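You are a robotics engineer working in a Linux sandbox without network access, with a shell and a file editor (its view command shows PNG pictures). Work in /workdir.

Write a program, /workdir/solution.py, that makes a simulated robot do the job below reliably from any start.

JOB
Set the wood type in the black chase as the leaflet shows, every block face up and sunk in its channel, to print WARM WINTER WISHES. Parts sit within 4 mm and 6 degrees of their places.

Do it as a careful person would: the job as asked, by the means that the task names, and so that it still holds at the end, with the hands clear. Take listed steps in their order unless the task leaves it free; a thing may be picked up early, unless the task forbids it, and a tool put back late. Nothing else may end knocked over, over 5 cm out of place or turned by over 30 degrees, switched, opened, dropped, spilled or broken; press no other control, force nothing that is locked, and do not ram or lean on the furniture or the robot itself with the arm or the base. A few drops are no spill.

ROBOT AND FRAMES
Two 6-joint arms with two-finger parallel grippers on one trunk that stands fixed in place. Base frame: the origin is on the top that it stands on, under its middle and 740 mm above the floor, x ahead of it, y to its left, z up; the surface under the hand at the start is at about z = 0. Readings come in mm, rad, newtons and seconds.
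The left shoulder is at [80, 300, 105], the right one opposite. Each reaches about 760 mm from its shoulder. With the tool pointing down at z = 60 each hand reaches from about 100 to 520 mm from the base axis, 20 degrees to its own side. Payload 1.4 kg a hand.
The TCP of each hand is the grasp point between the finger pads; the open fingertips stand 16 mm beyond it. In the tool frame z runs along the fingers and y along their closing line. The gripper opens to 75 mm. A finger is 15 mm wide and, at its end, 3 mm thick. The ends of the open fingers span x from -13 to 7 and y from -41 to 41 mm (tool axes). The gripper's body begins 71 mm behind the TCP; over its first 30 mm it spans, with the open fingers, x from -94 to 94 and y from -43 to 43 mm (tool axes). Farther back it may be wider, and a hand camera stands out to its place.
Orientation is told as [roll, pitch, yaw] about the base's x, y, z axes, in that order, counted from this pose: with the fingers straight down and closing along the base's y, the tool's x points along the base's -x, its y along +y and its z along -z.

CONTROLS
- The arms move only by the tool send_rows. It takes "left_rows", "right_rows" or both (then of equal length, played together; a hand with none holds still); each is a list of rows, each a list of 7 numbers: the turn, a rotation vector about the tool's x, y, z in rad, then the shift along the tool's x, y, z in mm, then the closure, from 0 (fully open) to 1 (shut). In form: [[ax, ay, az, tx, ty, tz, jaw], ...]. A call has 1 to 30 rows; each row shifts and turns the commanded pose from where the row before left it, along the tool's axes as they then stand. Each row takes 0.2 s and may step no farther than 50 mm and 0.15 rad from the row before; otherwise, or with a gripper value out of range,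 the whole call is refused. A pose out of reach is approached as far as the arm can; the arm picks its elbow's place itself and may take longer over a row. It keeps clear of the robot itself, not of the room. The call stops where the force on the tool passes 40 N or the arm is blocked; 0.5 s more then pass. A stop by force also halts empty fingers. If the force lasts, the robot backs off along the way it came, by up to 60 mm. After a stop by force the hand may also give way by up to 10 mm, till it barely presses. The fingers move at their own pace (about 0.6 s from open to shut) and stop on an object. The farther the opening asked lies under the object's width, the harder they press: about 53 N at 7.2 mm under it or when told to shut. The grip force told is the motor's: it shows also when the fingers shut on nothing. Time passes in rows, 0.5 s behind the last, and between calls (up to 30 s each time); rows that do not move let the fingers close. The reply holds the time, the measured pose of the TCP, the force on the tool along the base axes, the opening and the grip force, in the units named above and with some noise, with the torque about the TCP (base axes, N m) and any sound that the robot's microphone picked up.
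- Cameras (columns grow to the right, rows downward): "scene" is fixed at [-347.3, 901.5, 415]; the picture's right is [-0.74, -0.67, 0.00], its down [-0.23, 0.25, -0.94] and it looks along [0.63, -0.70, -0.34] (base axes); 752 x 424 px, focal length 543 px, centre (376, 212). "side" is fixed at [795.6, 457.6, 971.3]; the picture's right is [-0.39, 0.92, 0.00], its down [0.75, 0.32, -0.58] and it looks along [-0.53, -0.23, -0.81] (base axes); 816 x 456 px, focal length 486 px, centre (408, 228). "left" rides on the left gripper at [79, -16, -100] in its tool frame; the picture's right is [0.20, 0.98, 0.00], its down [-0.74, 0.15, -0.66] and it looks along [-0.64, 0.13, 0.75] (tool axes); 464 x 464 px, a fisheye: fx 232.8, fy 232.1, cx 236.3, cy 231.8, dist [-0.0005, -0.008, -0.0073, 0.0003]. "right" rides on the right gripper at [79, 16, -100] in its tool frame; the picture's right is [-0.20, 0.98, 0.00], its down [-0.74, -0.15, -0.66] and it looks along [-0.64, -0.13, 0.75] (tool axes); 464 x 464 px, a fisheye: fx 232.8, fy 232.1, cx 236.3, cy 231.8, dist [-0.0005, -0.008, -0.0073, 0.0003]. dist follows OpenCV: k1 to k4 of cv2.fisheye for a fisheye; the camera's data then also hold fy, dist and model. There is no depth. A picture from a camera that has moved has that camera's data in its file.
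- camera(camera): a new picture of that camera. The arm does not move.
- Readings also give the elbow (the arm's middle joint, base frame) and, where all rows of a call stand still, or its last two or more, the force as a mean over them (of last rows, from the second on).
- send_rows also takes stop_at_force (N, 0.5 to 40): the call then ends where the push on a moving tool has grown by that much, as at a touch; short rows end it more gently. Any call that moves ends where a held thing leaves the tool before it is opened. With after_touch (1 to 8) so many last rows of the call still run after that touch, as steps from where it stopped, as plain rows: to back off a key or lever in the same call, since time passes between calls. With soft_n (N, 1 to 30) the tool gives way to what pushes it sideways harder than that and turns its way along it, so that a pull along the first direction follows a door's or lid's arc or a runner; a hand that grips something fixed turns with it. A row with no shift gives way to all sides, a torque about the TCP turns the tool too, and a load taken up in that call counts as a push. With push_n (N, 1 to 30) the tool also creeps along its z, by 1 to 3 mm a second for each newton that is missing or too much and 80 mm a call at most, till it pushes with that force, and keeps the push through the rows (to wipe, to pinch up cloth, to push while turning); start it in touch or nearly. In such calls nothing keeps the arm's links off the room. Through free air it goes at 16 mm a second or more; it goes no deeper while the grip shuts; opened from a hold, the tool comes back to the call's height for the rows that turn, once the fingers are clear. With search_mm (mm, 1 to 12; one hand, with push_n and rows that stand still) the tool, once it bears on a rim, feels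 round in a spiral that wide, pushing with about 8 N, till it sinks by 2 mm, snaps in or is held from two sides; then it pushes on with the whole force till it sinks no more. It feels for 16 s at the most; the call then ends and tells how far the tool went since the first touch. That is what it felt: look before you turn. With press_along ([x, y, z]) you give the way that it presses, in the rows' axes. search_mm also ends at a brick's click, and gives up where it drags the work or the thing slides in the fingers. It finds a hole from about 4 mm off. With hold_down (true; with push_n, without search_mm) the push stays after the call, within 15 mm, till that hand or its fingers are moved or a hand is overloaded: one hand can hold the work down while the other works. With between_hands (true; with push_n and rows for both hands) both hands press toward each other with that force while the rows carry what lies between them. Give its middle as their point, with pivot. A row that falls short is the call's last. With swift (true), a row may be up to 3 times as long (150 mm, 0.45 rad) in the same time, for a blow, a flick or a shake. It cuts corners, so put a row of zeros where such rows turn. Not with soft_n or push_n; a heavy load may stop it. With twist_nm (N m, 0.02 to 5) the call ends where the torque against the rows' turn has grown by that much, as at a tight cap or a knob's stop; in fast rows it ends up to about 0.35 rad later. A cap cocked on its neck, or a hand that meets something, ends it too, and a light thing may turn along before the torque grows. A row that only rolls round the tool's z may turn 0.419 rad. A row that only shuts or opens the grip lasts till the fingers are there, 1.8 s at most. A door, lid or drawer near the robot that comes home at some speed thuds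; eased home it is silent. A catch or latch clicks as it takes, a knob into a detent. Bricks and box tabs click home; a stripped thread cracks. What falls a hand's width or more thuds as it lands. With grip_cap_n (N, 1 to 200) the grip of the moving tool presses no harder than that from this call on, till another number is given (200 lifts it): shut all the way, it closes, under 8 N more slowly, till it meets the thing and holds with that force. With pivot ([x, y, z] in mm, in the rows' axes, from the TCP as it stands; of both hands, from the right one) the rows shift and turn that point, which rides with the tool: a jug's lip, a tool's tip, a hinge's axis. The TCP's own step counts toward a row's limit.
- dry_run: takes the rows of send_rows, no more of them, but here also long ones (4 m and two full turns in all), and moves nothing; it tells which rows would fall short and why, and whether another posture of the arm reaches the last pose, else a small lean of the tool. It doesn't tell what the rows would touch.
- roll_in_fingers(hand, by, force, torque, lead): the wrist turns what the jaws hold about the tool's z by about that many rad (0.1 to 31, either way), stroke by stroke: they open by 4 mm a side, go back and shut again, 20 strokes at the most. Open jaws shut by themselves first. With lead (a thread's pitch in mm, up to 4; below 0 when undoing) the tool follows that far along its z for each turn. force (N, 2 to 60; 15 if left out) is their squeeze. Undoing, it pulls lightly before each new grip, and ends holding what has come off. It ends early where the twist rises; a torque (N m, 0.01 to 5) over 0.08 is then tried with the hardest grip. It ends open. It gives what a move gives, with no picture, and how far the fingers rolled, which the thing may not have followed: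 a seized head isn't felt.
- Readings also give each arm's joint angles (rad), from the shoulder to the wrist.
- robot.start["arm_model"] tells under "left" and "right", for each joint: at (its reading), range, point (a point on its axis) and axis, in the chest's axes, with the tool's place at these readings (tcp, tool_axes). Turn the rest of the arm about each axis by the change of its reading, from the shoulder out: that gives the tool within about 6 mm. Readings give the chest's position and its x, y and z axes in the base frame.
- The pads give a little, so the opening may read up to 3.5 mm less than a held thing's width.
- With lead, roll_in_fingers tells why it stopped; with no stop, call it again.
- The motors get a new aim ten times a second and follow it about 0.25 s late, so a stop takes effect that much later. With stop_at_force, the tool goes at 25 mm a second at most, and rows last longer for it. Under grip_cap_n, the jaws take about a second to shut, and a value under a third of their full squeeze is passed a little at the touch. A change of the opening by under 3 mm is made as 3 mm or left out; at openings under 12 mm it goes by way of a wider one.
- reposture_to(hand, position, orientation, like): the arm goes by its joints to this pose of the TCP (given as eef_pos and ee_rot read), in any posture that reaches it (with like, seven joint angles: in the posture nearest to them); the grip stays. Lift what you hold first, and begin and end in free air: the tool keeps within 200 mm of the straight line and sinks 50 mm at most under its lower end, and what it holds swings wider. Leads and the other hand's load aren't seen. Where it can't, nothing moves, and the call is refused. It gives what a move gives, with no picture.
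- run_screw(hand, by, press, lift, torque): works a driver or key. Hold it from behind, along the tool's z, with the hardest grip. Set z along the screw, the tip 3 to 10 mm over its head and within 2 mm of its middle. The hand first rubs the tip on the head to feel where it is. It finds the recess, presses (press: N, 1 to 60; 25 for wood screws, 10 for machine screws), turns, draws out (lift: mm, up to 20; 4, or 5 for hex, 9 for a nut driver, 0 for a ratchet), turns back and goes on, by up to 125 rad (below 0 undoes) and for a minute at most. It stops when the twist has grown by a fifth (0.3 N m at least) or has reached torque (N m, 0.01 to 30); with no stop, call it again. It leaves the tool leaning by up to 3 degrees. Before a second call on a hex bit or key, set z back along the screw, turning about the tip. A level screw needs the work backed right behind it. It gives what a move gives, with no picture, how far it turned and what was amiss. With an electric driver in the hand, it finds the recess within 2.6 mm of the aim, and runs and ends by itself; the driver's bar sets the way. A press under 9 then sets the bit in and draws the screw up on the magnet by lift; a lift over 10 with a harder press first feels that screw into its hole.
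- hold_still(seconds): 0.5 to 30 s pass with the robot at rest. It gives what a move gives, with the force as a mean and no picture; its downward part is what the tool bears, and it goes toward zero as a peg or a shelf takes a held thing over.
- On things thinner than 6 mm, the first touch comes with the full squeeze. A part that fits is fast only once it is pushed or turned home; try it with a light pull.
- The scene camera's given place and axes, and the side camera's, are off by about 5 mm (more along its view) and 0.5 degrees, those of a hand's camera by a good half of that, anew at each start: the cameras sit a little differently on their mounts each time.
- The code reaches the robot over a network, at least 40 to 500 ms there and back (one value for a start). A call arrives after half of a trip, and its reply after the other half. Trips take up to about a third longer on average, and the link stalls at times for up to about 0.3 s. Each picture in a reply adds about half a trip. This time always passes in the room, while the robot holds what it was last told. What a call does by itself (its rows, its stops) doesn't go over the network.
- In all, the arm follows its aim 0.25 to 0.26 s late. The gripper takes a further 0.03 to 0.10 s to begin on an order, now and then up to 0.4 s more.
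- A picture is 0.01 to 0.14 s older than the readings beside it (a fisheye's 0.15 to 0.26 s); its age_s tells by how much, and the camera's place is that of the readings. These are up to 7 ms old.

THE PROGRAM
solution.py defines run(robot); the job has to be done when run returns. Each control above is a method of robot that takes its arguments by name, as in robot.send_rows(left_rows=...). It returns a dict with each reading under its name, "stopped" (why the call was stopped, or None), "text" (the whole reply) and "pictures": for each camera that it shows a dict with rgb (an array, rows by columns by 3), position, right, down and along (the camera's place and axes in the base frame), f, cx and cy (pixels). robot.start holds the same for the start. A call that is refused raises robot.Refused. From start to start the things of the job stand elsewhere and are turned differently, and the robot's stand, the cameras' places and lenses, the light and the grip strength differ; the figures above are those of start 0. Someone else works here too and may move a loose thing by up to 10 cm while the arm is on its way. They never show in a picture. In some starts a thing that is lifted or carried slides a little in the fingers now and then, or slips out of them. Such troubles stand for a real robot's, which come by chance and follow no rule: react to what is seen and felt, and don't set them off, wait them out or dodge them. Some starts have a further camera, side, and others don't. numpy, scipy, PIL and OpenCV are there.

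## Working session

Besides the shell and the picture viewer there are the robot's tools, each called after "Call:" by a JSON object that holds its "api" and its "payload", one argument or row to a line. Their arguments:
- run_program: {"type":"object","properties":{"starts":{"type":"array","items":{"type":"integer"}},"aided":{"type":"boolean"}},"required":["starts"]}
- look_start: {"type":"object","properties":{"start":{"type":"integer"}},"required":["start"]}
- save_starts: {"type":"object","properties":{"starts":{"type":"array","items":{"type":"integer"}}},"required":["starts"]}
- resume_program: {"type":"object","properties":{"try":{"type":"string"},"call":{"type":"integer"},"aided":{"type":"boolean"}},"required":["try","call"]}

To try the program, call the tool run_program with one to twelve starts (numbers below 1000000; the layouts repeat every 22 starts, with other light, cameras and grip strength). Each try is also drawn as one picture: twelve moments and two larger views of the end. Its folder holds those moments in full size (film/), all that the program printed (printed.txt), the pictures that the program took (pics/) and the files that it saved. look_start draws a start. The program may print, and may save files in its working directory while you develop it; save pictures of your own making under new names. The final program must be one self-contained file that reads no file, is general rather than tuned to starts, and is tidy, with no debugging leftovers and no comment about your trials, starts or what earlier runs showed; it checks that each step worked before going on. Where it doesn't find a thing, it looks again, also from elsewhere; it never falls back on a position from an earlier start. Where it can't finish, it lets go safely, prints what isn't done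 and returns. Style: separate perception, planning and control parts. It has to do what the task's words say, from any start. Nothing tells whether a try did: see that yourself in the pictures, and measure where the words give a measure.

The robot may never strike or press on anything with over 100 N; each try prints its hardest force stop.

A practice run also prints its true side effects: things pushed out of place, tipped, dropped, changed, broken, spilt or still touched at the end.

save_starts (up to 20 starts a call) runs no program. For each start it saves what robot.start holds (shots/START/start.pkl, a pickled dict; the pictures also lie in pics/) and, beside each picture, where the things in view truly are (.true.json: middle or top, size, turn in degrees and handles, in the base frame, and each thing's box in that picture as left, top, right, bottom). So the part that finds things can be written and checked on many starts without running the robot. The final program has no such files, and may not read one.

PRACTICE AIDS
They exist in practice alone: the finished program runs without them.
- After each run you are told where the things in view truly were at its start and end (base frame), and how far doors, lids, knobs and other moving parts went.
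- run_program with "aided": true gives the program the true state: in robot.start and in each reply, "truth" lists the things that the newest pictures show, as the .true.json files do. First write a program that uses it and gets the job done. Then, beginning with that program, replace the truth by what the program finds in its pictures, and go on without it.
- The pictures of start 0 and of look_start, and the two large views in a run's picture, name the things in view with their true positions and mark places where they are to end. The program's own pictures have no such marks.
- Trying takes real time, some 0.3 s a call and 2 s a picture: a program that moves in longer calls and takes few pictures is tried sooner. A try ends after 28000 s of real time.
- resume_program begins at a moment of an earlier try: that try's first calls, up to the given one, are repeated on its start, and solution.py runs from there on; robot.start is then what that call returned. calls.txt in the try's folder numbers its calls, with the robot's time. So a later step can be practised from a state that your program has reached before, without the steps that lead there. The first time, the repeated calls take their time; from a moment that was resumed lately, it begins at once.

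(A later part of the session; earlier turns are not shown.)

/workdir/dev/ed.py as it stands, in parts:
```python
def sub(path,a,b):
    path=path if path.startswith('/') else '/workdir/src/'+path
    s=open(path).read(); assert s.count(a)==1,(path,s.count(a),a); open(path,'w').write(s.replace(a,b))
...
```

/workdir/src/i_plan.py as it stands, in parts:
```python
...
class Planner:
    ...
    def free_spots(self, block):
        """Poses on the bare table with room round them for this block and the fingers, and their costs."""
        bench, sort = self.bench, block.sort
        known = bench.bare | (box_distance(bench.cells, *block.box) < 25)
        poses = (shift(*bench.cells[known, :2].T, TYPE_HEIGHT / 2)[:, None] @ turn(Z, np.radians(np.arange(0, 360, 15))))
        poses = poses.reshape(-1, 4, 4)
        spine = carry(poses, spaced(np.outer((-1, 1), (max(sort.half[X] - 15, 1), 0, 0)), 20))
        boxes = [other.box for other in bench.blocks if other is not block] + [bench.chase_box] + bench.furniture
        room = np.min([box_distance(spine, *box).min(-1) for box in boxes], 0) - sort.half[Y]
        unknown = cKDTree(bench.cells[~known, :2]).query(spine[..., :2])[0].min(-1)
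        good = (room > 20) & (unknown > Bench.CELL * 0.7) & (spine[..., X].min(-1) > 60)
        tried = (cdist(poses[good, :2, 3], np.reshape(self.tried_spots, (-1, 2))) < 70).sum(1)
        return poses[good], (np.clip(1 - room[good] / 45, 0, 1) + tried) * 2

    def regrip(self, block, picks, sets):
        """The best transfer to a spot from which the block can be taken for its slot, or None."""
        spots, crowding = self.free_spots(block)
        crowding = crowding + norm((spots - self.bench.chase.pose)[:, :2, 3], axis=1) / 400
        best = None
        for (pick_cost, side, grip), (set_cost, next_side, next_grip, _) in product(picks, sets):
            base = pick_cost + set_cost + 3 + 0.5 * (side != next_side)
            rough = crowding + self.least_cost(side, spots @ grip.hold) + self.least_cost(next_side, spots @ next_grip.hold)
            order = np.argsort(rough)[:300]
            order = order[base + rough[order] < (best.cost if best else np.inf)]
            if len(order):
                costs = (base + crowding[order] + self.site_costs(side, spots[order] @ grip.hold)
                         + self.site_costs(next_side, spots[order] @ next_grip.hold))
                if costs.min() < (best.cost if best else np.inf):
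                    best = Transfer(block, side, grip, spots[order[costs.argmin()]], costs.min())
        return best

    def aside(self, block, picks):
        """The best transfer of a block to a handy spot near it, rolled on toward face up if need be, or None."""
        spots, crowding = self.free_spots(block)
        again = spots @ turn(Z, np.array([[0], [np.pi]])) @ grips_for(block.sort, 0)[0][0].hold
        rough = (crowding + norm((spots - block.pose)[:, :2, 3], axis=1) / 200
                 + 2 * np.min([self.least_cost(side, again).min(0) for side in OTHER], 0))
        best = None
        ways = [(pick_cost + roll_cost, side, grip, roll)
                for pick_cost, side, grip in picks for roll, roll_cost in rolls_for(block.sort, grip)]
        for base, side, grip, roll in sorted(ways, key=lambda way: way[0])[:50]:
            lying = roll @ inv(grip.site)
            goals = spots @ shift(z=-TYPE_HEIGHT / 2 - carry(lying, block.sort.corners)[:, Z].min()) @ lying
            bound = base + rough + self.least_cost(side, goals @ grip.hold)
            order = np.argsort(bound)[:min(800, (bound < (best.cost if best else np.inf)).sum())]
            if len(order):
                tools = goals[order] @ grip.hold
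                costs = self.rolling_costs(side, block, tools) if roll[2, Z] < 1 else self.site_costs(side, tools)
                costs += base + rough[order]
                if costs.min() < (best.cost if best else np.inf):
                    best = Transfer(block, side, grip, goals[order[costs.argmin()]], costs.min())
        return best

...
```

```bash
cd /workdir/src; sed -n 75,240p k_job.py
```

```text
            own = [view for view in self.views if view.side == arm.side]
            arm.model.fingers = sight_fingers(own, arm.model.told_mount) if count >= 4 else None
            if arm.model.fingers:
                break
        self.calibrate()
        if bench.leaflet is None:
            bench.leaflet = search_leaflet(self.views, bench.chase.pose)
            bench.furnish()
        for view in self.views[first:]:
            self.study(view)

    def keep(self, view):
        if self.bench is None or self.bench.surveying:
            self.views.append(view)
        return view

    def search_with(self, side, least_gain, slant=STEEP):
        """Look with one arm where most is left to be seen, while that is worth it and blocks are missing."""
        lookouts, seen = self.planner.prospects(side, self.bench.cells, slant)
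        while self.bench.wanting():
            gain = seen @ self.bench.doubt
            if gain.max(initial=0) < least_gain:
                return
            arm = self.call_on(side)
            best = (gain / (3 + norm(lookouts - arm.joints, axis=1))).argmax()
            seen[norm(lookouts - lookouts[best], axis=1) < 0.3] = False
            if self.go_to(arm, lookouts[best]):
                self.study(self.keep(arm.look()))

    def study(self, view):
        self.bench.study(view)
        if self.bench.surveying:
            self.calibrate()

    def search(self):
        for least_gain, slant in ((10, STEEP), (3, STEEP), (2, 1.15)):
            for side in (self.active, OTHER[self.active]):
                if self.bench.wanting():
                    self.search_with(side, least_gain, slant)

    def search_again(self):
        """Look for what has gone missing: where it was lost, round there, on the chase, and at last everywhere."""
        bench = self.bench
        for widen in (None, None, bench.suspect_chase, bench.forget_table, None):
            if widen and bench.wanting():
                widen()
            while bench.wanting() and bench.clues.any():
                self.hunt(bench.cells[bench.clues.argmax()])
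            self.search()
        if bench.wanting() or not bench.missing():
            bench.searched, bench.clues[:] = True, 0

    def hunt(self, place):
        """Look at a place from all round for a missing block, and once more if that lies off to the side."""
        bench, places, block = self.bench, [place], None
        reach = 70 if SORTS["="] in bench.missing() else 40
        while len(places) < 3 and bench.missing():
            views = []
            for view in self.views_of(places[-1] + [(0, 0, 0), (reach, 0, 0), (-reach, 0, 0), (0, reach, 0), (0, -reach, 0)], 4):
                bench.study(view)
                if not bench.missing():
                    return
                views.append(view)
            block = bench.find_fallen(views, places[-1]) if len(views) > 1 else None
            if block is None or norm((block.pose[:3, 3] - places[-1])[:2]) < 35:
                break
            places.append(block.pose[:3, 3])
        if block:
            bench.admit(block)
        for place in places:
            bench.clues[bench.near(place, 70)] = 0

    def views_of(self, points, count, sides=None, from_here=False):
        """Pictures of these points, one after another, each from a new direction."""
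        if from_here:
            yield self.arms[self.active].look()
        taken = []
        for side in sides or (self.active, OTHER[self.active]):
            lookouts, seen = self.planner.prospects(side, points, 1.2)
            rays = self.models[side].camera(lookouts)[:, :3, 3] - points.mean(0)
            costs = norm(rays, axis=1) + norm(rays[:, :2], axis=1) / 2 - 500 * seen.mean(1)
            costs[seen.mean(1) < 0.5] = np.inf
            rays /= norm(rays, axis=1, keepdims=True)
            for _ in range(count + 4):
                alike = (rays @ np.reshape(taken, (-1, 3)).T).max(1, initial=0)
                totals = costs + 900 * alike + 30 * norm(lookouts - self.arms[side].joints, axis=1)
                if len(taken) == count or not np.isfinite(totals[alike < 0.96]).any():
                    break
                best = np.where(alike < 0.96, totals, np.inf).argmin()
                costs[norm(lookouts - lookouts[best], axis=1) < 0.4] = np.inf
                if self.go_to(self.call_on(side), lookouts[best]):
                    taken.append(rays[best])
                    yield self.arms[side].look()

    def call_on(self, side):
        """Put the other arm to rest, and give this one."""
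        if self.active != side:
            self.rest(self.arms[self.active])
            self.active = side
        return self.arms[side]

    def rest(self, arm):
        rests = self.planner.rests(arm.side)
        while len(rests) and not self.go_to(arm, rests[0]):
            rests = rests[norm(rests[:, :3] - rests[0, :3], axis=1) > 0.3]
        self.planner.resting[arm.side] = arm.joints

    def go_to(self, arm, joints, load=None):
        """Travel to a posture; False if there is no free way."""
        for _ in range(4):
            path = self.planner.route(arm.side, arm.joints, joints, load)
            if path is None:
                break
            with suppress(Blocked):
                arm.travel(path)
                return True
        return False


class Compositor(Survey):
    """Sets the form, block by block, and checks each."""

    TRIES = 20  # transfers for one slot

    def set_form(self):
        tries = Counter()
        while True:
            slot = next((slot for slot in self.bench.slots if slot.block is None), None)
            if slot is None:
                if self.proof():
                    return
            elif tries[slot] >= self.TRIES:
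                raise Setback(f"the {slot.name} could not be set")
            else:
                tries[slot] += self.work_on(slot)

    def work_on(self, slot):
        """Take one step toward filling a slot; gives how much of a try that was."""
        bench, transfer = self.bench, None
        try:
            if bench.wanting() and not bench.searched:
                self.search_again()
            transfer = self.planner.next_transfer(slot)
            if transfer is None:
                self.look_anew()
                return 4
            self.carry_out(transfer)
            if slot.block:
                self.planner.failures, self.planner.tried_spots = Counter(), []
            if slot.block and slot.closes_line and slot.before and slot.slack > 3:
                self.justify([other for other in bench.slots if other.x == slot.x])
        except Setback as setback:
            print(f"{slot.name}: {setback}; trying again")
            self.recover(transfer)
            if slot.before and isinstance(setback, Jammed):
                self.reinspect(slot.before)
            elif slot.before and transfer and self.wedged(transfer.block, slot.before.block):
                slot.before.block = None
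            return 0.25 if isinstance(setback, Blocked) else 1
        return 1

    def wedged(self, block, neighbour):
        """Whether a fallen block cannot be got out, and lies so near its neighbour that this had better come out first."""
        gap = box_distance(carry(block.pose, block.sort.edges), *neighbour.box).min()
        return block.fallen and gap < 15 and self.planner.failures[block.sort] >= 3
```

```bash
cd /workdir/dev; cat build.py; cat x1.py; cat x8.py; cat ev.sh; ls ../runs | tail -12
```

```text
import glob,sys
txt=''.join(open(f).read() for f in sorted(glob.glob('/workdir/src/*.py')))
open('/workdir/dev/sol.py','w').write(txt)
if 'trace' in sys.argv: open('/workdir/solution.py','w').write(txt+open('/workdir/dev/trace.py').read()+''.join(open(a).read() for a in sys.argv[2:]))
if 'final' in sys.argv: open('/workdir/solution.py','w').write(txt)
Compositor.TRIES=20

# practice: topple the I into its channel
STEPS = STEPS[2:] + STEPS[:2]
_pick = Compositor.pick_up
_SAB = dict(done=False)
def _sabotage(s, arm, T):
    _pick(s, arm, T)
    b, k = s.bench, T.block
    if _SAB["done"] or not T.slot or k.sort.name != "I": return
    _SAB["done"] = True; rng = np.random.default_rng(int(abs(arm.robot.start["left_eef_pos"][2]) * 10))
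    hold = T.hold
    s.bring(arm, T); hold = T.hold
    n = 200
    poses = b.chase.pose @ shift(0, rng.uniform(5, 25), 0) @ T.slot.pose() @ turn(Z, np.pi * rng.integers(0, 2, n)) @ turn(Y, rng.uniform(.75, 1.15, n) * rng.choice((-1, 1), n))
    tools = raised(poses @ hold, T.load, 29)
    tools = tools[s.planner.posture_cost(arm.side, tools) < 3]
    if not len(tools): _out("NO DROP"); return
    s.hover(arm, tools[0], T.load)
    arm.glide(shift(z=-8) @ tools[0], touches=True)
    arm.set_opening(50); arm.set_opening(FULL_OPENING); arm.glide(shift(z=25) @ arm.tool); arm.set_opening(0)
    _out("DROPPED", k.sort.name, (arm.tool @ inv(hold))[:3, 3].round())
    raise Setback("sabotage")
Compositor.pick_up = _sabotage
_work = Compositor.work_on
def _work_on(s, slot):
    if s.bench.slots.index(slot) > 2: raise Setback("enough")
    return _work(s, slot)
Compositor.work_on = _work_on
#!/bin/bash
# short story of the recoveries in a run
for d in /workdir/runs/$1*; do echo "== $(basename $d)"; grep "FALLEN\|DROPPED\|SETBACK\| SET \|PLAN.*regrip\|ANEW\|END\|STOP" $d/log.txt | grep -v sabotage | sed -E "s/^ *([0-9]+) +[0-9.]+ /\1:/; s/FALLEN \('(.)', '\([-0-9.]+ [-0-9.]+ ([-0-9]+)[.0-9]* \| ([-0-9]+)[.0-9]* ([-0-9]+)[.0-9]* .*/\1[z\2 \3,\4]/; s/FALLEN None.*/none/; s/[0-9]+:PLAN.*'(l|r)[a-z]*', 'regrip'.*'->', '\([^|]*\| ([-0-9]+)[.0-9]* ([-0-9]+)[.0-9]* .*/>\1(\2,\3)/; s/DROPPED (.).*/DROP\1/; s/SET (.{8}).*/SET \1/; s/SETBACK [<>a-zA-Z_.]*: (.{0,38}).*/!\1/; s/STOP.*//" | tr '\n' ' '; echo; done
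031_start83
031_start84
032_start73
032_start74
032_start76
032_start83
033_start68
033_start72
033_start73
033_start74
033_start81
033_start83
```

```bash
cd /workdir/dev; cat > e.py <<'EOF'
from ed import sub
f='i_plan.py'
sub(f,"""        return poses[good], (np.clip(1 - room[good] / 45, 0, 1) + tried) * 2
""","""        remoteness = norm((poses[good] - bench.chase.pose)[:, :2, 3], axis=1) / 400
        return poses[good], (np.clip(1 - room[good] / 45, 0, 1) + tried) * 2 + remoteness
""")
sub(f,"""        crowding = crowding + norm((spots - self.bench.chase.pose)[:, :2, 3], axis=1) / 400
""","")
sub(f,"""norm((spots - block.pose)[:, :2, 3], axis=1) / 200
""","""norm((spots - block.pose)[:, :2, 3], axis=1) / 500
""")
EOF
cat ed.py; PYTHONPATH=. python3 e.py; grep -n "crowding" ../src/i_plan.py; cat x10.py
```

```text
def sub(path,a,b):
    path=path if path.startswith('/') else '/workdir/src/'+path
    s=open(path).read(); assert s.count(a)==1,(path,s.count(a),a); open(path,'w').write(s.replace(a,b))
def between(path,a,b,new):
    path='/workdir/src/'+path
    s=open(path).read(); i=s.index(a); j=s.index(b,i) if b else len(s); open(path,'w').write(s[:i]+new+s[j:])
378:        spots, crowding = self.free_spots(block)
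382:            rough = crowding + self.least_cost(side, spots @ grip.hold) + self.least_cost(next_side, spots @ next_grip.hold)
386:                costs = (base + crowding[order] + self.site_costs(side, spots[order] @ grip.hold)
394:        spots, crowding = self.free_spots(block)
396:        rough = (crowding + norm((spots - block.pose)[:, :2, 3], axis=1) / 500

# practice: toss the borders and the I onto the table, several times each
STEPS = (STEPS[0], STEPS[2], STEPS[1], STEPS[3])
_pick = Compositor.pick_up
_SAB = Counter()
def _sabotage(s, arm, T):
    _pick(s, arm, T)
    b, k = s.bench, T.block
    i = next(i for i, slot in enumerate(b.slots) if slot.block is None)
    if k.fallen or _SAB[i] >= {0: 2, 1: 1, 2: 1, 3: 3}.get(i, 0): return
    _SAB[i] += 1; rng = np.random.default_rng(int(abs(arm.robot.start["left_eef_pos"][2]) * 10) + 10 * i + _SAB[i])
    hold, n = T.hold, 200
    lean = turn(X, rng.uniform(.9, 1.15, n) * rng.choice((-1, 1), n))
    if k.sort.name == "I": lean = turn(Y, rng.uniform(.75, 1.0, n) * rng.choice((-1, 1), n))
    tools = raised(k.pose @ lean @ hold, T.load, 40 if k.sort.name == "I" else 45)
    tools = tools[s.planner.posture_cost(arm.side, tools) < 3]
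    if not len(tools): _out("NO DROP"); return
    s.hover(arm, tools[0], T.load)
    if k.sort.name == "I": arm.glide(shift(z=-30) @ tools[0], touches=True)
    arm.set_opening(FULL_OPENING); arm.glide(raised(arm.tool, None, 60), touches=True); arm.set_opening(0)
    _out("DROPPED", k.sort.name, (arm.tool @ inv(hold))[:3, 3].round())
    raise Setback("sabotage")
Compositor.pick_up = _sabotage
_work = Compositor.work_on
def _work_on(s, slot):
    if s.bench.slots.index(slot) > 3: raise Setback("enough")
    return _work(s, slot)
Compositor.work_on = _work_on
```

```bash
cd /workdir/dev; sed -i 's/crowding/spot_costs/g' ../src/i_plan.py; python3 build.py trace x1.py; awk 'length>132' sol.py | cut -c1-80 | head; timeout 500 python3 p1.py 0 1 2 3 2>&1 | tail -8 | cut -c1-200
```

```text
        under = [pose[2, 3] + half[Z] for pose, half in [bench.chase_box] + [oth
0 220 [[206.0, 355.0], [206.0, -355.0]] =l =r *l Wl Arl Rl Ml{-1} *l Wl Il Nrl Tl El Rl Wll Il7l s h e s 9
1 108 [[206.0, 355.0], [206.0, -355.0]] =rl =l *r Wl Arl Rl Ml *rl Wl Il Nll Trl El Rll Wr Il{-3} s h e s 11
2 -82 [[256.0, 300.0], [206.0, -355.0]] =r =l *r Wr Ar Rlr Mlr *r Wlr Ir Nr Tr El Rl7l Wrr Ir s h e s 8
3 -186 [[211.0, 263.0], [206.0, -355.0]] =r =l *r Wr Ar{-11} Rr Mlr *rr Wlr Ir Nr7{1} Tr Elr Rr Wlr Ir s h e s 9
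rss 212
```

Call:
{"api": "run_program", "payload": {
  "starts": [88,89,90,91,92,93,94,95],
  "aided": true
}}

```text
start 88: the program ran to its end; ended at 1160 s after 899 calls; force stops 0; side effects: none; picture: runs/034_start88/film.png
truly, at the start (base frame, mm): diamond border block middle [473.0, 450.0, 12.0], turned 95.0 degrees; diamond border block middle [554.0, -57.0, 12.0], turned -165.0 degrees; star block middle [79.0, 70.0, 12.0], turned 171.0 degrees; letter w block middle [216.0, -87.0, 12.0], turned 107.0 degrees; letter a block middle [159.0, -198.0, 12.0], turned 152.0 degrees; letter r block middle [353.0, 381.0, 12.0], turned -140.0 degrees; letter m block middle [155.0, 391.0, 12.0], turned 106.0 degrees; star block middle [301.0, 32.0, 12.0], turned 167.0 degrees; letter w block middle [437.0, 632.0, 12.0], turned 71.0 degrees; letter i block middle [156.0, 11.0, 12.0], turned 41.0 degrees; letter n block middle [404.0, -95.0, 12.0], turned -114.0 degrees; letter t block middle [134.0, -107.0, 12.0], turned 67.0 degrees; letter e block middle [262.0, 366.0, 12.0], turned -81.0 degrees; letter r block middle [299.0, 481.0, 12.0], turned 14.0 degrees; letter w block middle [188.0, 458.0, 12.0], turned 35.0 degrees; letter i block middle [269.0, 635.0, 12.0], turned 7.0 degrees
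truly, at the end (base frame, mm): diamond border block middle [437.0, 220.0, 15.0], turned 90.0 degrees; diamond border block middle [232.0, 219.0, 15.0], turned -90.0 degrees; star block middle [390.0, 305.0, 15.0], turned -90.0 degrees; letter w block middle [335.0, 151.0, 15.0], turned -90.0 degrees; letter a block middle [391.0, 205.0, 15.0], turned -90.0 degrees; letter r block middle [390.0, 238.0, 15.0], turned -90.0 degrees; letter m block middle [391.0, 273.0, 15.0], turned -90.0 degrees; star block middle [390.0, 135.0, 15.0], turned 90.0 degrees; letter w block middle [279.0, 158.0, 15.0], turned -90.0 degrees; letter i block middle [335.0, 181.0, 15.0], turned 90.0 degrees; letter n block middle [334.0, 206.0, 15.0], turned -90.0 degrees; letter t block middle [335.0, 240.0, 15.0], turned -90.0 degrees; letter e block middle [335.0, 268.0, 15.0], turned -90.0 degrees; letter r block middle [335.0, 296.0, 15.0], turned -90.0 degrees; letter w block middle [390.0, 168.0, 15.0], turned -90.0 degrees; letter i block middle [280.0, 188.0, 15.0], turned 90.0 degrees
near border: the spot for the block is taken; trying again
* of *WARM*: the block does not go in; trying again
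Not done: the S of WISHES could not be set. Still open: S of WISHES.

start 89: the program ran to its end; ended at 1232 s after 957 calls; force stops 0; side effects: none; picture: runs/034_start89/film.png
truly, at the start (base frame, mm): diamond border block middle [543.0, 380.0, 12.0], turned 179.0 degrees; diamond border block middle [399.0, -280.0, 12.0], turned -57.0 degrees; star block middle [298.0, -277.0, 12.0], turned 35.0 degrees; letter w block middle [355.0, -65.0, 12.0], turned 114.0 degrees; letter a block middle [233.0, -182.0, 12.0], turned 38.0 degrees; letter r block middle [284.0, 448.0, 12.0], turned 153.0 degrees; letter m block middle [203.0, 404.0, 12.0], turned 4.0 degrees; star block middle [451.0, -107.0, 12.0], turned -67.0 degrees; letter w block middle [347.0, 360.0, 12.0], turned -98.0 degrees; letter i block middle [108.0, -167.0, 12.0], turned -178.0 degrees; letter n block middle [34.0, -109.0, 12.0], turned -107.0 degrees; letter t block middle [447.0, -32.0, 12.0], turned -148.0 degrees; letter e block middle [429.0, 333.0, 12.0], turned -61.0 degrees; letter r block middle [319.0, 506.0, 12.0], turned 116.0 degrees; letter w block middle [477.0, 474.0, 12.0], turned -73.0 degrees; letter i block middle [398.0, 489.0, 12.0], turned 57.0 degrees
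truly, at the end (base frame, mm): diamond border block middle [437.0, 119.0, 15.0], turned 90.0 degrees; diamond border block middle [233.0, 121.0, 15.0], turned 90.0 degrees; star block middle [390.0, 35.0, 15.0], turned 90.0 degrees; letter w block middle [280.0, 58.0, 15.0], turned -90.0 degrees; letter a block middle [390.0, 105.0, 15.0], turned -90.0 degrees; letter r block middle [390.0, 137.0, 15.0], turned -91.0 degrees; letter m block middle [390.0, 173.0, 15.0], turned -91.0 degrees; star block middle [390.0, 205.0, 15.0], turned 89.0 degrees; letter w block middle [390.0, 68.0, 15.0], turned -90.0 degrees; letter i block middle [280.0, 88.0, 15.0], turned 90.0 degrees; letter n block middle [336.0, 106.0, 15.0], turned -90.0 degrees; letter t block middle [334.0, 141.0, 15.0], turned -90.0 degrees; letter e block middle [335.0, 168.0, 15.0], turned -90.0 degrees; letter r block middle [336.0, 196.0, 15.0], turned -90.0 degrees; letter w block middle [334.0, 51.0, 15.0], turned -90.0 degrees; letter i block middle [335.0, 81.0, 15.0], turned -90.0 degrees
near border: the right arm stopped short: stopped in row 6 (right hand): the held thing left the tool; the commanded pose is now the measured one; trying again
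R of WINTER: the block does not go in; trying again
The form is set.

start 90: the program ran to its end; ended at 950 s after 717 calls; force stops 0; side effects: none; picture: runs/034_start90/film.png
truly, at the start (base frame, mm): diamond border block middle [441.0, 146.0, 12.0], turned -95.0 degrees; diamond border block middle [442.0, -314.0, 12.0], turned -88.0 degrees; star block middle [216.0, -359.0, 12.0], turned -124.0 degrees; letter w block middle [522.0, -382.0, 12.0], turned -61.0 degrees; letter a block middle [327.0, -322.0, 12.0], turned 50.0 degrees; letter r block middle [358.0, 355.0, 12.0], turned -155.0 degrees; letter m block middle [327.0, 280.0, 12.0], turned -74.0 degrees; star block middle [211.0, -236.0, 12.0], turned 69.0 degrees; letter w block middle [343.0, 110.0, 12.0], turned -32.0 degrees; letter i block middle [364.0, -456.0, 12.0], turned 172.0 degrees; letter n block middle [267.0, -417.0, 12.0], turned 26.0 degrees; letter t block middle [143.0, -160.0, 12.0], turned 163.0 degrees; letter e block middle [82.0, -118.0, 12.0], turned 10.0 degrees; letter r block middle [68.0, 125.0, 12.0], turned 141.0 degrees; letter w block middle [226.0, 125.0, 12.0], turned -172.0 degrees; letter i block middle [151.0, 35.0, 12.0], turned 99.0 degrees
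truly, at the end (base frame, mm): diamond border block middle [233.0, -81.0, 15.0], turned -90.0 degrees; diamond border block middle [438.0, -80.0, 15.0], turned -90.0 degrees; star block middle [390.0, -165.0, 15.0], turned -90.0 degrees; letter w block middle [280.0, -142.0, 15.0], turned -90.0 degrees; letter a block middle [390.0, -95.0, 15.0], turned -90.0 degrees; letter r block middle [334.0, -4.0, 15.0], turned -90.0 degrees; letter m block middle [391.0, -27.0, 15.0], turned -90.0 degrees; star block middle [390.0, 5.0, 15.0], turned 90.0 degrees; letter w block middle [335.0, -149.0, 15.0], turned -90.0 degrees; letter i block middle [335.0, -119.0, 15.0], turned -90.0 degrees; letter n block middle [335.0, -94.0, 15.0], turned -90.0 degrees; letter t block middle [335.0, -59.0, 15.0], turned -90.0 degrees; letter e block middle [280.0, -36.0, 15.0], turned -90.0 degrees; letter r block middle [391.0, -62.0, 15.0], turned -90.0 degrees; letter w block middle [390.0, -132.0, 15.0], turned -90.0 degrees; letter i block middle [280.0, -112.0, 15.0], turned 90.0 degrees
The form is set.

start 91: the program ran to its end; ended at 1296 s after 781 calls; force stops 0; side effects: none; picture: runs/034_start91/film.png
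truly, at the start (base frame, mm): diamond border block middle [408.0, 126.0, 12.0], turned -4.0 degrees; diamond border block middle [520.0, -508.0, 12.0], turned 105.0 degrees; star block middle [67.0, -443.0, 12.0], turned 20.0 degrees; letter w block middle [272.0, -385.0, 12.0], turned 116.0 degrees; letter a block middle [164.0, -376.0, 12.0], turned 120.0 degrees; letter r block middle [157.0, -120.0, 12.0], turned -126.0 degrees; letter m block middle [219.0, 67.0, 12.0], turned 127.0 degrees; star block middle [332.0, -517.0, 12.0], turned -122.0 degrees; letter w block middle [186.0, 145.0, 12.0], turned 5.0 degrees; letter i block middle [351.0, -361.0, 12.0], turned 115.0 degrees; letter n block middle [143.0, -267.0, 12.0], turned 163.0 degrees; letter t block middle [303.0, -450.0, 12.0], turned -125.0 degrees; letter e block middle [195.0, 219.0, 12.0], turned -81.0 degrees; letter r block middle [223.0, -15.0, 12.0], turned -70.0 degrees; letter w block middle [461.0, 29.0, 12.0], turned -175.0 degrees; letter i block middle [85.0, -70.0, 12.0], turned 170.0 degrees
truly, at the end (base frame, mm): diamond border block middle [232.0, -179.0, 15.0], turned -90.0 degrees; diamond border block middle [437.0, -181.0, 15.0], turned -90.0 degrees; star block middle [390.0, -95.0, 15.0], turned -90.0 degrees; letter w block middle [391.0, -232.0, 15.0], turned -90.0 degrees; letter a block middle [390.0, -195.0, 15.0], turned -90.0 degrees; letter r block middle [390.0, -163.0, 15.0], turned -89.0 degrees; letter m block middle [391.0, -127.0, 15.0], turned -89.0 degrees; star block middle [390.0, -265.0, 15.0], turned -90.0 degrees; letter w block middle [334.0, -249.0, 15.0], turned -90.0 degrees; letter i block middle [334.0, -219.0, 15.0], turned -90.0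 degrees; letter n block middle [335.0, -194.0, 15.0], turned -90.0 degrees; letter t block middle [335.0, -159.0, 15.0], turned -90.0 degrees; letter e block middle [280.0, -136.0, 15.0], turned -90.0 degrees; letter r block middle [336.0, -104.0, 15.0], turned -90.0 degrees; letter w block middle [280.0, -242.0, 15.0], turned -90.0 degrees; letter i block middle [279.0, -212.0, 15.0], turned -90.0 degrees
The form is set.

start 92: the program ran to its end; ended at 1179 s after 909 calls; force stops 0; side effects: none; picture: runs/034_start92/film.png
truly, at the start (base frame, mm): diamond border block middle [487.0, 363.0, 12.0], turned 2.0 degrees; diamond border block middle [370.0, -323.0, 12.0], turned -18.0 degrees; star block middle [291.0, -198.0, 12.0], turned 81.0 degrees; letter w block middle [301.0, -405.0, 12.0], turned -108.0 degrees; letter a block middle [172.0, -188.0, 12.0], turned 17.0 degrees; letter r block middle [441.0, 273.0, 12.0], turned -83.0 degrees; letter m block middle [280.0, 456.0, 12.0], turned 30.0 degrees; star block middle [441.0, -186.0, 12.0], turned -62.0 degrees; letter w block middle [374.0, 448.0, 12.0], turned -107.0 degrees; letter i block middle [539.0, -223.0, 12.0], turned -130.0 degrees; letter n block middle [374.0, -224.0, 12.0], turned 61.0 degrees; letter t block middle [159.0, -280.0, 12.0], turned -29.0 degrees; letter e block middle [440.0, 213.0, 12.0], turned -157.0 degrees; letter r block middle [574.0, 300.0, 12.0], turned -14.0 degrees; letter w block middle [331.0, 263.0, 12.0], turned -136.0 degrees; letter i block middle [281.0, 199.0, 12.0], turned -28.0 degrees
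truly, at the end (base frame, mm): diamond border block middle [438.0, 19.0, 15.0], turned -90.0 degrees; diamond border block middle [232.0, 19.0, 15.0], turned 90.0 degrees; star block middle [390.0, 105.0, 15.0], turned 90.0 degrees; letter w block middle [390.0, -32.0, 15.0], turned -90.0 degrees; letter a block middle [390.0, 5.0, 15.0], turned -90.0 degrees; letter r block middle [390.0, 37.0, 15.0], turned -91.0 degrees; letter m block middle [390.0, 73.0, 15.0], turned -90.0 degrees; star block middle [390.0, -65.0, 15.0], turned -90.0 degrees; letter w block middle [280.0, -42.0, 15.0], turned -90.0 degrees; letter i block middle [279.0, -12.0, 15.0], turned -90.0 degrees; letter n block middle [334.0, 6.0, 15.0], turned -90.0 degrees; letter t block middle [334.0, 41.0, 15.0], turned -90.0 degrees; letter e block middle [279.0, 64.0, 15.0], turned -90.0 degrees; letter r block middle [335.0, 96.0, 15.0], turned -90.0 degrees; letter w block middle [334.0, -49.0, 15.0], turned -90.0 degrees; letter i block middle [334.0, -19.0, 15.0], turned -90.0 degrees
The form is set.

start 93: the program ran to its end; ended at 922 s after 717 calls; force stops 0; side effects: none; picture: runs/034_start93/film.png
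truly, at the start (base frame, mm): diamond border block middle [450.0, 451.0, 12.0], turned -105.0 degrees; diamond border block middle [555.0, -248.0, 12.0], turned 44.0 degrees; star block middle [175.0, -224.0, 12.0], turned 7.0 degrees; letter w block middle [267.0, -360.0, 12.0], turned 0.0 degrees; letter a block middle [125.0, -28.0, 12.0], turned -88.0 degrees; letter r block middle [124.0, 558.0, 12.0], turned 134.0 degrees; letter m block middle [98.0, 484.0, 12.0], turned -35.0 degrees; star block middle [30.0, -119.0, 12.0], turned 30.0 degrees; letter w block middle [348.0, 379.0, 12.0], turned -79.0 degrees; letter i block middle [357.0, -207.0, 12.0], turned -95.0 degrees; letter n block middle [144.0, 170.0, 12.0], turned -76.0 degrees; letter t block middle [248.0, -49.0, 12.0], turned -68.0 degrees; letter e block middle [389.0, 315.0, 12.0], turned -92.0 degrees; letter r block middle [225.0, 442.0, 12.0], turned -57.0 degrees; letter w block middle [602.0, 357.0, 12.0], turned -161.0 degrees; letter i block middle [322.0, 437.0, 12.0], turned -89.0 degrees
truly, at the end (base frame, mm): diamond border block middle [437.0, 119.0, 15.0], turned 90.0 degrees; diamond border block middle [234.0, 120.0, 15.0], turned 90.0 degrees; star block middle [390.0, 35.0, 15.0], turned 90.0 degrees; letter w block middle [336.0, 51.0, 15.0], turned -90.0 degrees; letter a block middle [390.0, 105.0, 15.0], turned -90.0 degrees; letter r block middle [390.0, 138.0, 15.0], turned -90.0 degrees; letter m block middle [391.0, 173.0, 15.0], turned -90.0 degrees; star block middle [390.0, 205.0, 15.0], turned 90.0 degrees; letter w block middle [390.0, 68.0, 15.0], turned -90.0 degrees; letter i block middle [280.0, 88.0, 15.0], turned -90.0 degrees; letter n block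 middle [334.0, 106.0, 15.0], turned -90.0 degrees; letter t block middle [335.0, 140.0, 15.0], turned -91.0 degrees; letter e block middle [335.0, 168.0, 15.0], turned -90.0 degrees; letter r block middle [335.0, 196.0, 15.0], turned -90.0 degrees; letter w block middle [280.0, 58.0, 15.0], turned -90.0 degrees; letter i block middle [335.0, 81.0, 15.0], turned 90.0 degrees
The form is set.

start 94: the program ran to its end; ended at 1255 s after 801 calls; force stops 0; side effects: none; picture: runs/034_start94/film.png
truly, at the start (base frame, mm): diamond border block middle [418.0, 514.0, 12.0], turned -78.0 degrees; diamond border block middle [413.0, -182.0, 12.0], turned 113.0 degrees; star block middle [166.0, -86.0, 12.0], turned 134.0 degrees; letter w block middle [232.0, -156.0, 12.0], turned 115.0 degrees; letter a block middle [105.0, 23.0, 12.0], turned 174.0 degrees; letter r block middle [152.0, 295.0, 12.0], turned 120.0 degrees; letter m block middle [57.0, 517.0, 12.0], turned 142.0 degrees; star block middle [324.0, -177.0, 12.0], turned 23.0 degrees; letter w block middle [217.0, 474.0, 12.0], turned -15.0 degrees; letter i block middle [392.0, -27.0, 12.0], turned -51.0 degrees; letter n block middle [117.0, 114.0, 12.0], turned -38.0 degrees; letter t block middle [246.0, 51.0, 12.0], turned 117.0 degrees; letter e block middle [307.0, 461.0, 12.0], turned -14.0 degrees; letter r block middle [305.0, 521.0, 12.0], turned -103.0 degrees; letter w block middle [275.0, 374.0, 12.0], turned -178.0 degrees; letter i block middle [331.0, 589.0, 12.0], turned 118.0 degrees
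truly, at the end (base frame, mm): diamond border block middle [437.0, 219.0, 15.0], turned -90.0 degrees; diamond border block middle [233.0, 221.0, 15.0], turned 90.0 degrees; star block middle [390.0, 135.0, 15.0], turned 90.0 degrees; letter w block middle [280.0, 158.0, 15.0], turned -90.0 degrees; letter a block middle [391.0, 205.0, 15.0], turned -90.0 degrees; letter r block middle [336.0, 296.0, 15.0], turned -90.0 degrees; letter m block middle [391.0, 273.0, 15.0], turned -90.0 degrees; star block middle [391.0, 305.0, 15.0], turned -90.0 degrees; letter w block middle [391.0, 168.0, 15.0], turned -90.0 degrees; letter i block middle [280.0, 188.0, 15.0], turned -90.0 degrees; letter n block middle [335.0, 206.0, 15.0], turned -90.0 degrees; letter t block middle [336.0, 240.0, 15.0], turned -90.0 degrees; letter e block middle [335.0, 268.0, 15.0], turned -90.0 degrees; letter r block middle [391.0, 238.0, 15.0], turned -90.0 degrees; letter w block middle [335.0, 151.0, 15.0], turned -90.0 degrees; letter i block middle [335.0, 181.0, 15.0], turned 90.0 degrees
far border: the block does not go in; trying again
The form is set.

start 95: the program ran to its end; ended at 1268 s after 1023 calls; force stops 0; side effects: none; picture: runs/034_start95/film.png
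truly, at the start (base frame, mm): diamond border block middle [499.0, 513.0, 12.0], turned -3.0 degrees; diamond border block middle [296.0, 41.0, 12.0], turned -5.0 degrees; star block middle [255.0, 362.0, 12.0], turned 87.0 degrees; letter w block middle [295.0, -260.0, 12.0], turned -38.0 degrees; letter a block middle [225.0, -67.0, 12.0], turned 162.0 degrees; letter r block middle [411.0, 644.0, 12.0], turned 67.0 degrees; letter m block middle [193.0, 382.0, 12.0], turned 91.0 degrees; star block middle [460.0, 72.0, 12.0], turned 124.0 degrees; letter w block middle [256.0, 481.0, 12.0], turned -176.0 degrees; letter i block middle [519.0, -201.0, 12.0], turned -61.0 degrees; letter n block middle [104.0, -62.0, 12.0], turned -88.0 degrees; letter t block middle [290.0, -40.0, 12.0], turned 119.0 degrees; letter e block middle [122.0, 532.0, 12.0], turned 179.0 degrees; letter r block middle [318.0, 446.0, 12.0], turned 94.0 degrees; letter w block middle [358.0, 514.0, 12.0], turned 114.0 degrees; letter i block middle [180.0, 476.0, 12.0], turned 65.0 degrees
truly, at the end (base frame, mm): diamond border block middle [232.0, 220.0, 15.0], turned -90.0 degrees; diamond border block middle [437.0, 221.0, 15.0], turned 90.0 degrees; star block middle [390.0, 135.0, 15.0], turned -90.0 degrees; letter w block middle [280.0, 158.0, 15.0], turned -90.0 degrees; letter a block middle [390.0, 205.0, 15.0], turned -90.0 degrees; letter r block middle [335.0, 296.0, 15.0], turned -90.0 degrees; letter m block middle [390.0, 273.0, 15.0], turned -90.0 degrees; star block middle [391.0, 305.0, 15.0], turned -90.0 degrees; letter w block middle [334.0, 151.0, 15.0], turned -90.0 degrees; letter i block middle [279.0, 188.0, 15.0], turned -90.0 degrees; letter n block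 middle [335.0, 206.0, 15.0], turned -90.0 degrees; letter t block middle [336.0, 241.0, 15.0], turned -90.0 degrees; letter e block middle [336.0, 268.0, 15.0], turned -90.0 degrees; letter r block middle [390.0, 238.0, 15.0], turned -90.0 degrees; letter w block middle [390.0, 168.0, 15.0], turned -90.0 degrees; letter i block middle [335.0, 181.0, 15.0], turned -90.0 degrees
I of WISHES: the block does not sit in its place; trying again
I of WISHES: the block does not sit in its place; trying again
S of WISHES: the block does not go in; trying again
The form is set.
```

```bash
cd /workdir/dev; tail -60 ../runs/034_start88/log.txt | cut -c1-220
```

```text
 857 1101.3    open 75.0 75.0
 858 1101.3   chase (np.float64(0.23), np.float64(0.46), '(0.3 0.9 -0.1 | 0.1 0.0 0.2)')
 858 1101.3   sight E (np.float64(0.093), np.float64(0.97), '(-1.0 0.1 -1.2 | 0.0 0.0 0.1)')
 858 1101.3   sight E (np.float64(0.088), np.float64(0.97), '(-0.9 0.2 -0.9 | 0.2 -0.0 0.0)')
 858 1101.3 SET E of WISHES (-2.3 0.0 0.0 | 0.0 0.0 -0.0)
 858 1101.3 PLAN S of WISHES None
 858 1101.3 LOOK ANEW
 858 1101.3 SEARCH AGAIN
 858 1101.3 HUNT [297.  28.  22.] missing S
 860 1105.2    mv l 11 [342.  81.  89.] err [-1.3  1.1 -2.1] [-3 -1  7  0  8 -4] F [-2.8, 2.0, -1.8] w 75.0 
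 861 1105.2 study MEWWRIS=IWNTARH*=E* missing S doubt 1628
 863 1108.1    mv l 8 [405.  40.  97.] err [ 0.1  2.7 -1. ] [ 6 -3  7 -2 -1  9] F [-4.1, 1.6, -1.3] w 75.0 
 864 1108.1 study MEWWRIS=IWNTARH*=E* missing S doubt 1552
 866 1114.0    mv l 23 [403. 119. 127.] err [-1.4 -0.  -4.4] [-2  6  9 -3  2 -5] F [0.8, -0.4, 1.0] w 75.0 
 867 1114.0 study MEWWRIS=IWNTARH*=E* missing S doubt 1538
 869 1116.7    mv l 7 [337.  43.  82.] err [-1.7  0.3 -0.8] [-2 -5 10 -5 -2 -1] F [2.6, -2.8, 0.9] w 75.0 
 870 1116.7 study MEWWRIS=IWNTARH*=E* missing S doubt 1532
 870 1116.7   chase (np.float64(0.03), np.float64(0.3), '(2.0 -0.9 -0.7 | 0.0 -0.2 -0.1)')
 870 1116.7   chase None
 870 1116.7   chase (np.float64(0.05), np.float64(0.22), '(1.0 -1.4 0.1 | 0.0 -0.1 -0.2)')
 870 1116.7   chase (np.float64(0.14), np.float64(0.19), '(1.1 -3.2 0.5 | -0.1 -0.0 -0.1)')
 870 1116.7 FALLEN None cpu 1.1
 870 1116.7 HUNT [454. 469.  22.] missing S
 872 1124.5    mv l 25 [458. 537.  90.] err [1.6 1.6 0.5] [-1  3 -6 -3  4  0] F [-4.6, -3.8, -1.4] w 75.0 
 873 1124.5 study MEWWRIS=IWNTARH*=E* missing S doubt 1416
 875 1129.4    mv l 18 [400. 579. 129.] err [-0.9  1.5 -0.8] [ 4  4 -3  2 -2  4] F [-1.0, -1.6, -0.4] w 75.0 
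 876 1129.4 study MEWWRIS=IWNTARH*=E* missing S doubt 1355
 878 1132.1    mv l 7 [453. 480.  84.] err [-0.7  0.4  1. ] [-1 -5  4 -2  5  3] F [2.9, 2.8, 0.5] w 75.0 
 879 1132.1 study MEWWRIS=IWNTARH*=E* missing S doubt 1345
 881 1137.4    mv l 20 [424. 433. 109.] err [1. 2. 3.] [ 5 -7 -2 -5  0  2] F [3.1, 1.2, 0.4] w 75.0 
 882 1137.4 study MEWWRIS=IWNTARH*=E* missing S doubt 1288
 882 1137.4   chase None
 882 1137.4   chase None
 882 1137.4   chase None
 882 1137.4   chase None
 882 1137.4 FALLEN None cpu 1.0
 884 1143.6    mv l 15 [159. 539. 152.] err [-0.7  0.7 -0.8] [ 4 -2  5 -6 -1  3] F [1.7, 2.4, 0.6] w 75.0 
 885 1143.6 study MEWWRIS=IWNTARH*=E*S missing  doubt 1064
 885 1143.6 PLAN S of WISHES None
 885 1143.6 LOOK ANEW
 885 1143.6 SEARCH AGAIN
 887 1147.1    mv l 5 [203. 515. 152.] err [-1.3 -0.2 -0.7] [ 5 -7  9 -7 -2 -4] F [-2.6, -2.3, -3.0] w 75.0 
 888 1147.1 study MEWWRIS=IWNTARH*=E*S missing  doubt 1440
 888 1147.1 PLAN S of WISHES None
 888 1147.1 LOOK ANEW
 888 1147.1 SEARCH AGAIN
 890 1150.4    mv l 4 [204. 517. 152.] err [-0.7  1.5 -0.7] [ 4  0  3 -6  3  2] F [-2.7, -1.8, -2.1] w 75.0 
 891 1150.4 study MEWWRIS=IWNTARH*=E*S missing  doubt 1437
 891 1150.4 PLAN S of WISHES None
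 891 1150.4 LOOK ANEW
 891 1150.4 SEARCH AGAIN
 893 1153.6    mv l 4 [204. 516. 152.] err [ 0.   0.4 -0.6] [ 3  2  0 -1 -3  4] F [-1.0, -1.7, -2.6] w 75.0 
 894 1153.6 study MEWWRIS=IWNTARH*=E*S missing  doubt 1443
 894 1153.6 PLAN S of WISHES None
 894 1153.6 LOOK ANEW
 894 1153.6 SEARCH AGAIN
 896 1156.8    mv l 4 [204. 516. 154.] err [-0.1  0.9  0.7] [ 2  0 -3  0  0  2] F [1.1, 1.5, -0.3] w 75.0 
 897 1156.8 study MEWWRIS=IWNTARH*=E*S missing  doubt 1437
 899 1160.0    mv l 8 [186. 360.  84.] err [-1.3  2.1 -2. ] [14 -6 11 -9  1 12] F [2.4, 1.7, 2.3] w 75.0 
 899 1160.0 END cpu 62 pics 114 rss 334
```

View /workdir/runs/034_start88/film.png

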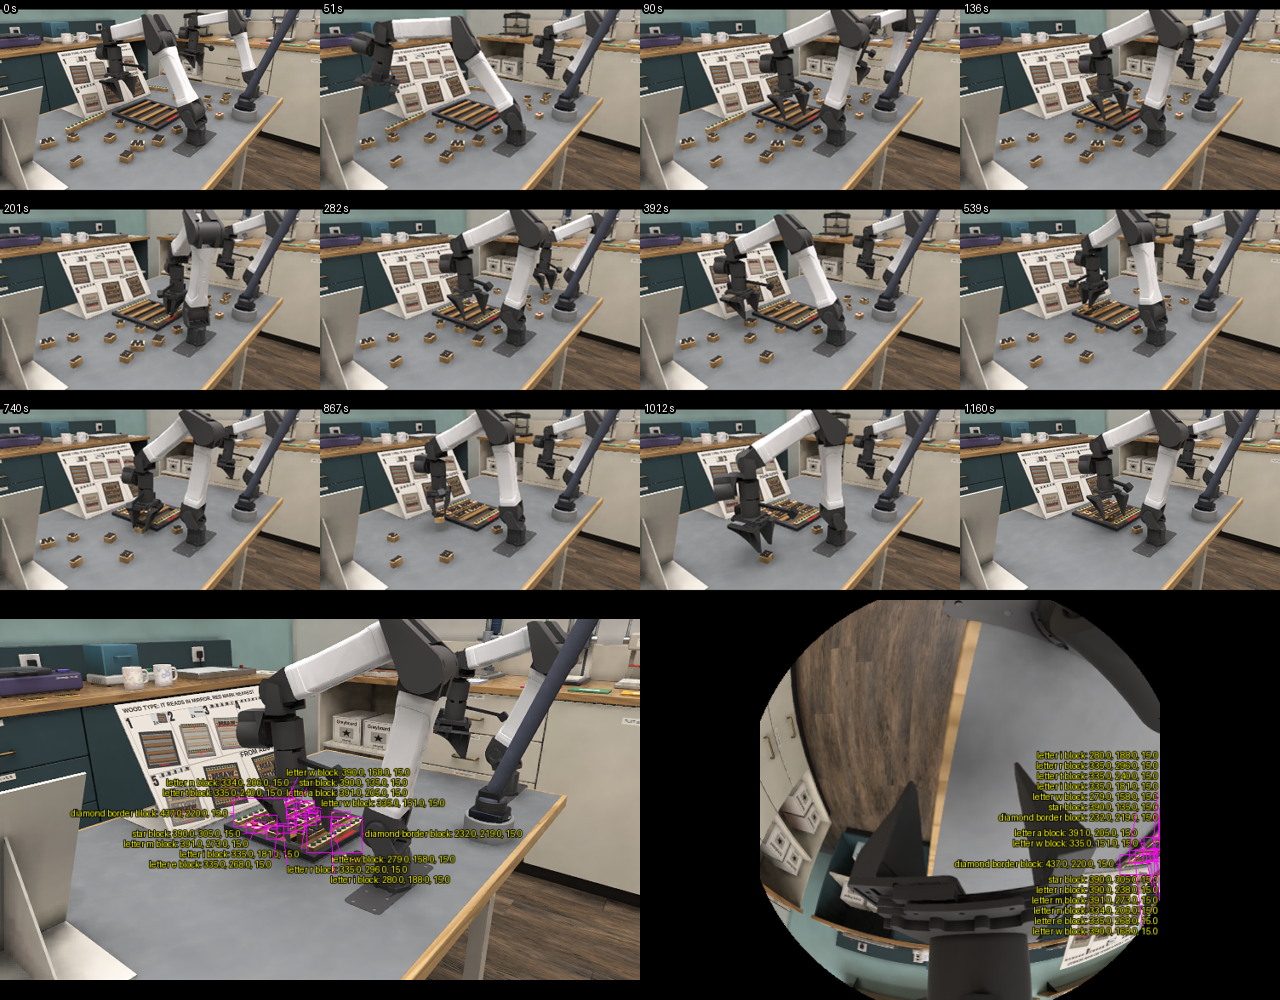

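```bash
cd /workdir/dev; cat tr.py; cat r1.py; grep -n "PLAN S\|missing [A-Z=*]" ../runs/034_start88/log.txt | cut -c1-200 | head -40; python3 - <<'EOF'
import json,glob
for f in sorted(glob.glob('/workdir/shots/0/pics/*.true.json'))[:1]:
    print(f)
EOF
```

```text
import geo,pickle,glob,time
from sol import *
np.set_printoptions(linewidth=200,suppress=True,precision=2)
def load(run):
    "views by call"
    d=sorted(glob.glob(f'/workdir/runs/{run}*'),key=len)[0]; D=pickle.load(open(d+'/trace.pkl','rb'))
    V={}; models={}
    for e in D:
        if e[0]=='view':
            _,call,side,pic,op,err=e[:6]
            if pic['rgb'].ndim<3: pic['rgb']=cv2.imdecode(pic['rgb'],1)
            if side not in models:
                st=geo.start(12); m=ArmModel(side,st['pictures'][side],read_pose(st,side)); m.lens=Lens(pic); models[side]=m; m.cast=1; m.cast=colour_cast(m.view(pic,75))
            V[call]=e
    last={e[2]:e[5] for e in V.values()}
    for s,m in models.items(): m.set_errors(last[s]); m.fingers=True
    return D,models,{c:models[e[2]].view(e[3],e[4]) for c,e in V.items()}
def show(v): return (np.clip(v.image,0,1)*255).astype(np.uint8).copy()
import tr,sys,re,glob,time
from sol import *
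def parse(s):
    v=np.array(s.replace('|','').split(),float); T=shift(*v[:3]); T[:3,:3]=Rotation.from_euler('xyz',v[3:],degrees=True).as_matrix(); return T
def state(run,call):
    D,M,V=tr.load(run); L=open(glob.glob(f'/workdir/runs/{run}')[0]+'/log.txt').read().split('\n')
    L=[l for l in L if l.split() and l.split()[0].isdigit() and int(l.split()[0])<=call]
    chase=parse(re.search(r'\((.*?)\)',[l for l in L if ' calib ' in l][-1])[1])
    class S: pose=chase
    b=Bench(S); b.leaflet=chase@parse(re.search(r'\((.*?)\)',[l for l in L if ' leaflet ' in l][-1])[1]); b.furnish()
    for l in L:
        m=re.match(r' *\d+ +\S+ block (\S) True \((.*?)\)',l)
        if m: b.blocks.append(Thing(parse(m[2]),SORTS[m[1]]))
    class A: pass
    arms={}
    for h in M:
        a=A(); a.model=M[h]; a.side=h; a.joints=[e for e in D if e[0]=='move' and e[2]==h and e[1]<=call][-1][4]; a.barred=[]; arms[h]=a
    P=Planner(arms,b); b.bare[:]=True
    return D,M,V,b,P,arms
if __name__=='__main__':
    D,M,V,b,P,arms=state('026_start61',94)
    side='left'; q=arms[side].joints; print(q,P.clearance(side,q,None,False),P.bodies[side].shyness(q))
    T=P.next_transfer(b.slots[0]); m=M[side]
    blk=[k for k in b.blocks if k.sort.is_border and k.pose[1,3]>0][0]
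    g=P.pick_options(blk)[0][2]; e=m.joints(raised(blk.pose@g.approach),nearest=True); print(e,P.clearance(side,e,None,False))
    st=P.stations[side]; st=st[P.clearance(side,st,None,False)>16]; print(len(P.stations[side]),len(st))
    t=time.time()
    a=np.array([P.leg(side,q,s,None) is not None for s in st]); c=np.array([P.leg(side,s,e,None) is not None for s in st]); print(a.sum(),c.sum(),(a&c).sum(),time.time()-t)
    print(st[a]); 
    o=np.argsort(norm(st-q,axis=1)+norm(st-e,axis=1)); print(np.flatnonzero(a[o]))
    path=np.linspace(q,e,25)
    cen,rad=P.bodies[side].balls(path)
    print(np.c_[P.clearance(side,path,None,False),-P.bodies[side].shyness(path),np.array([(box_distance(cen[:,2:],*x)-rad[2:]).min(-1) for x in b.furniture]).T].round())
22:  20   27.1 study =R? missing =**WWWARRMIINTEESSH doubt 1634
24:  20   27.1 study =R?S missing =S**WWWARRMIINTEEH doubt 1618
26:  20   27.1 study =R?S missing =S**WWWARRMIINTEEH doubt 1600
28:  20   27.1 study =R?SE? missing =S**WWWARRMIINTEEH doubt 1587
31:  23   34.0 study =SMEWWRISR? missing =EWRI**ANTH doubt 1351
34:  26   40.9 study =SMEWWRISR?=*IWNE missing R*ATH doubt 1065
37:  29   44.7 study =SMEWWRISR?=*IWNETA missing R*H doubt 917
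40:  32   51.5 study =SMEWWRIS=*IWNETAR missing *H doubt 778
43:  35   56.7 study =SMEWWRIS=*IWNETARH missing * doubt 679
780: 734  948.4 PLAN S of WISHES ('left', 'set', np.float64(0.1), '(379.3 574.8 11.5 | 0.0 0.0 102.4)', '->', '(266.8 216.5 15.2 | 0.0 0.0 -88.2)', 'grip', '(1.0 0.0 15.0 | 180.0 0.0 180.0)')
909: 858 1101.3 PLAN S of WISHES None
912: 858 1101.3 HUNT [297.  28.  22.] missing S
914: 861 1105.2 study MEWWRIS=IWNTARH*=E* missing S doubt 1628
916: 864 1108.1 study MEWWRIS=IWNTARH*=E* missing S doubt 1552
918: 867 1114.0 study MEWWRIS=IWNTARH*=E* missing S doubt 1538
920: 870 1116.7 study MEWWRIS=IWNTARH*=E* missing S doubt 1532
926: 870 1116.7 HUNT [454. 469.  22.] missing S
928: 873 1124.5 study MEWWRIS=IWNTARH*=E* missing S doubt 1416
930: 876 1129.4 study MEWWRIS=IWNTARH*=E* missing S doubt 1355
932: 879 1132.1 study MEWWRIS=IWNTARH*=E* missing S doubt 1345
934: 882 1137.4 study MEWWRIS=IWNTARH*=E* missing S doubt 1288
942: 885 1143.6 PLAN S of WISHES None
947: 888 1147.1 PLAN S of WISHES None
952: 891 1150.4 PLAN S of WISHES None
957: 894 1153.6 PLAN S of WISHES None
/workdir/shots/0/pics/000_left.true.json
```

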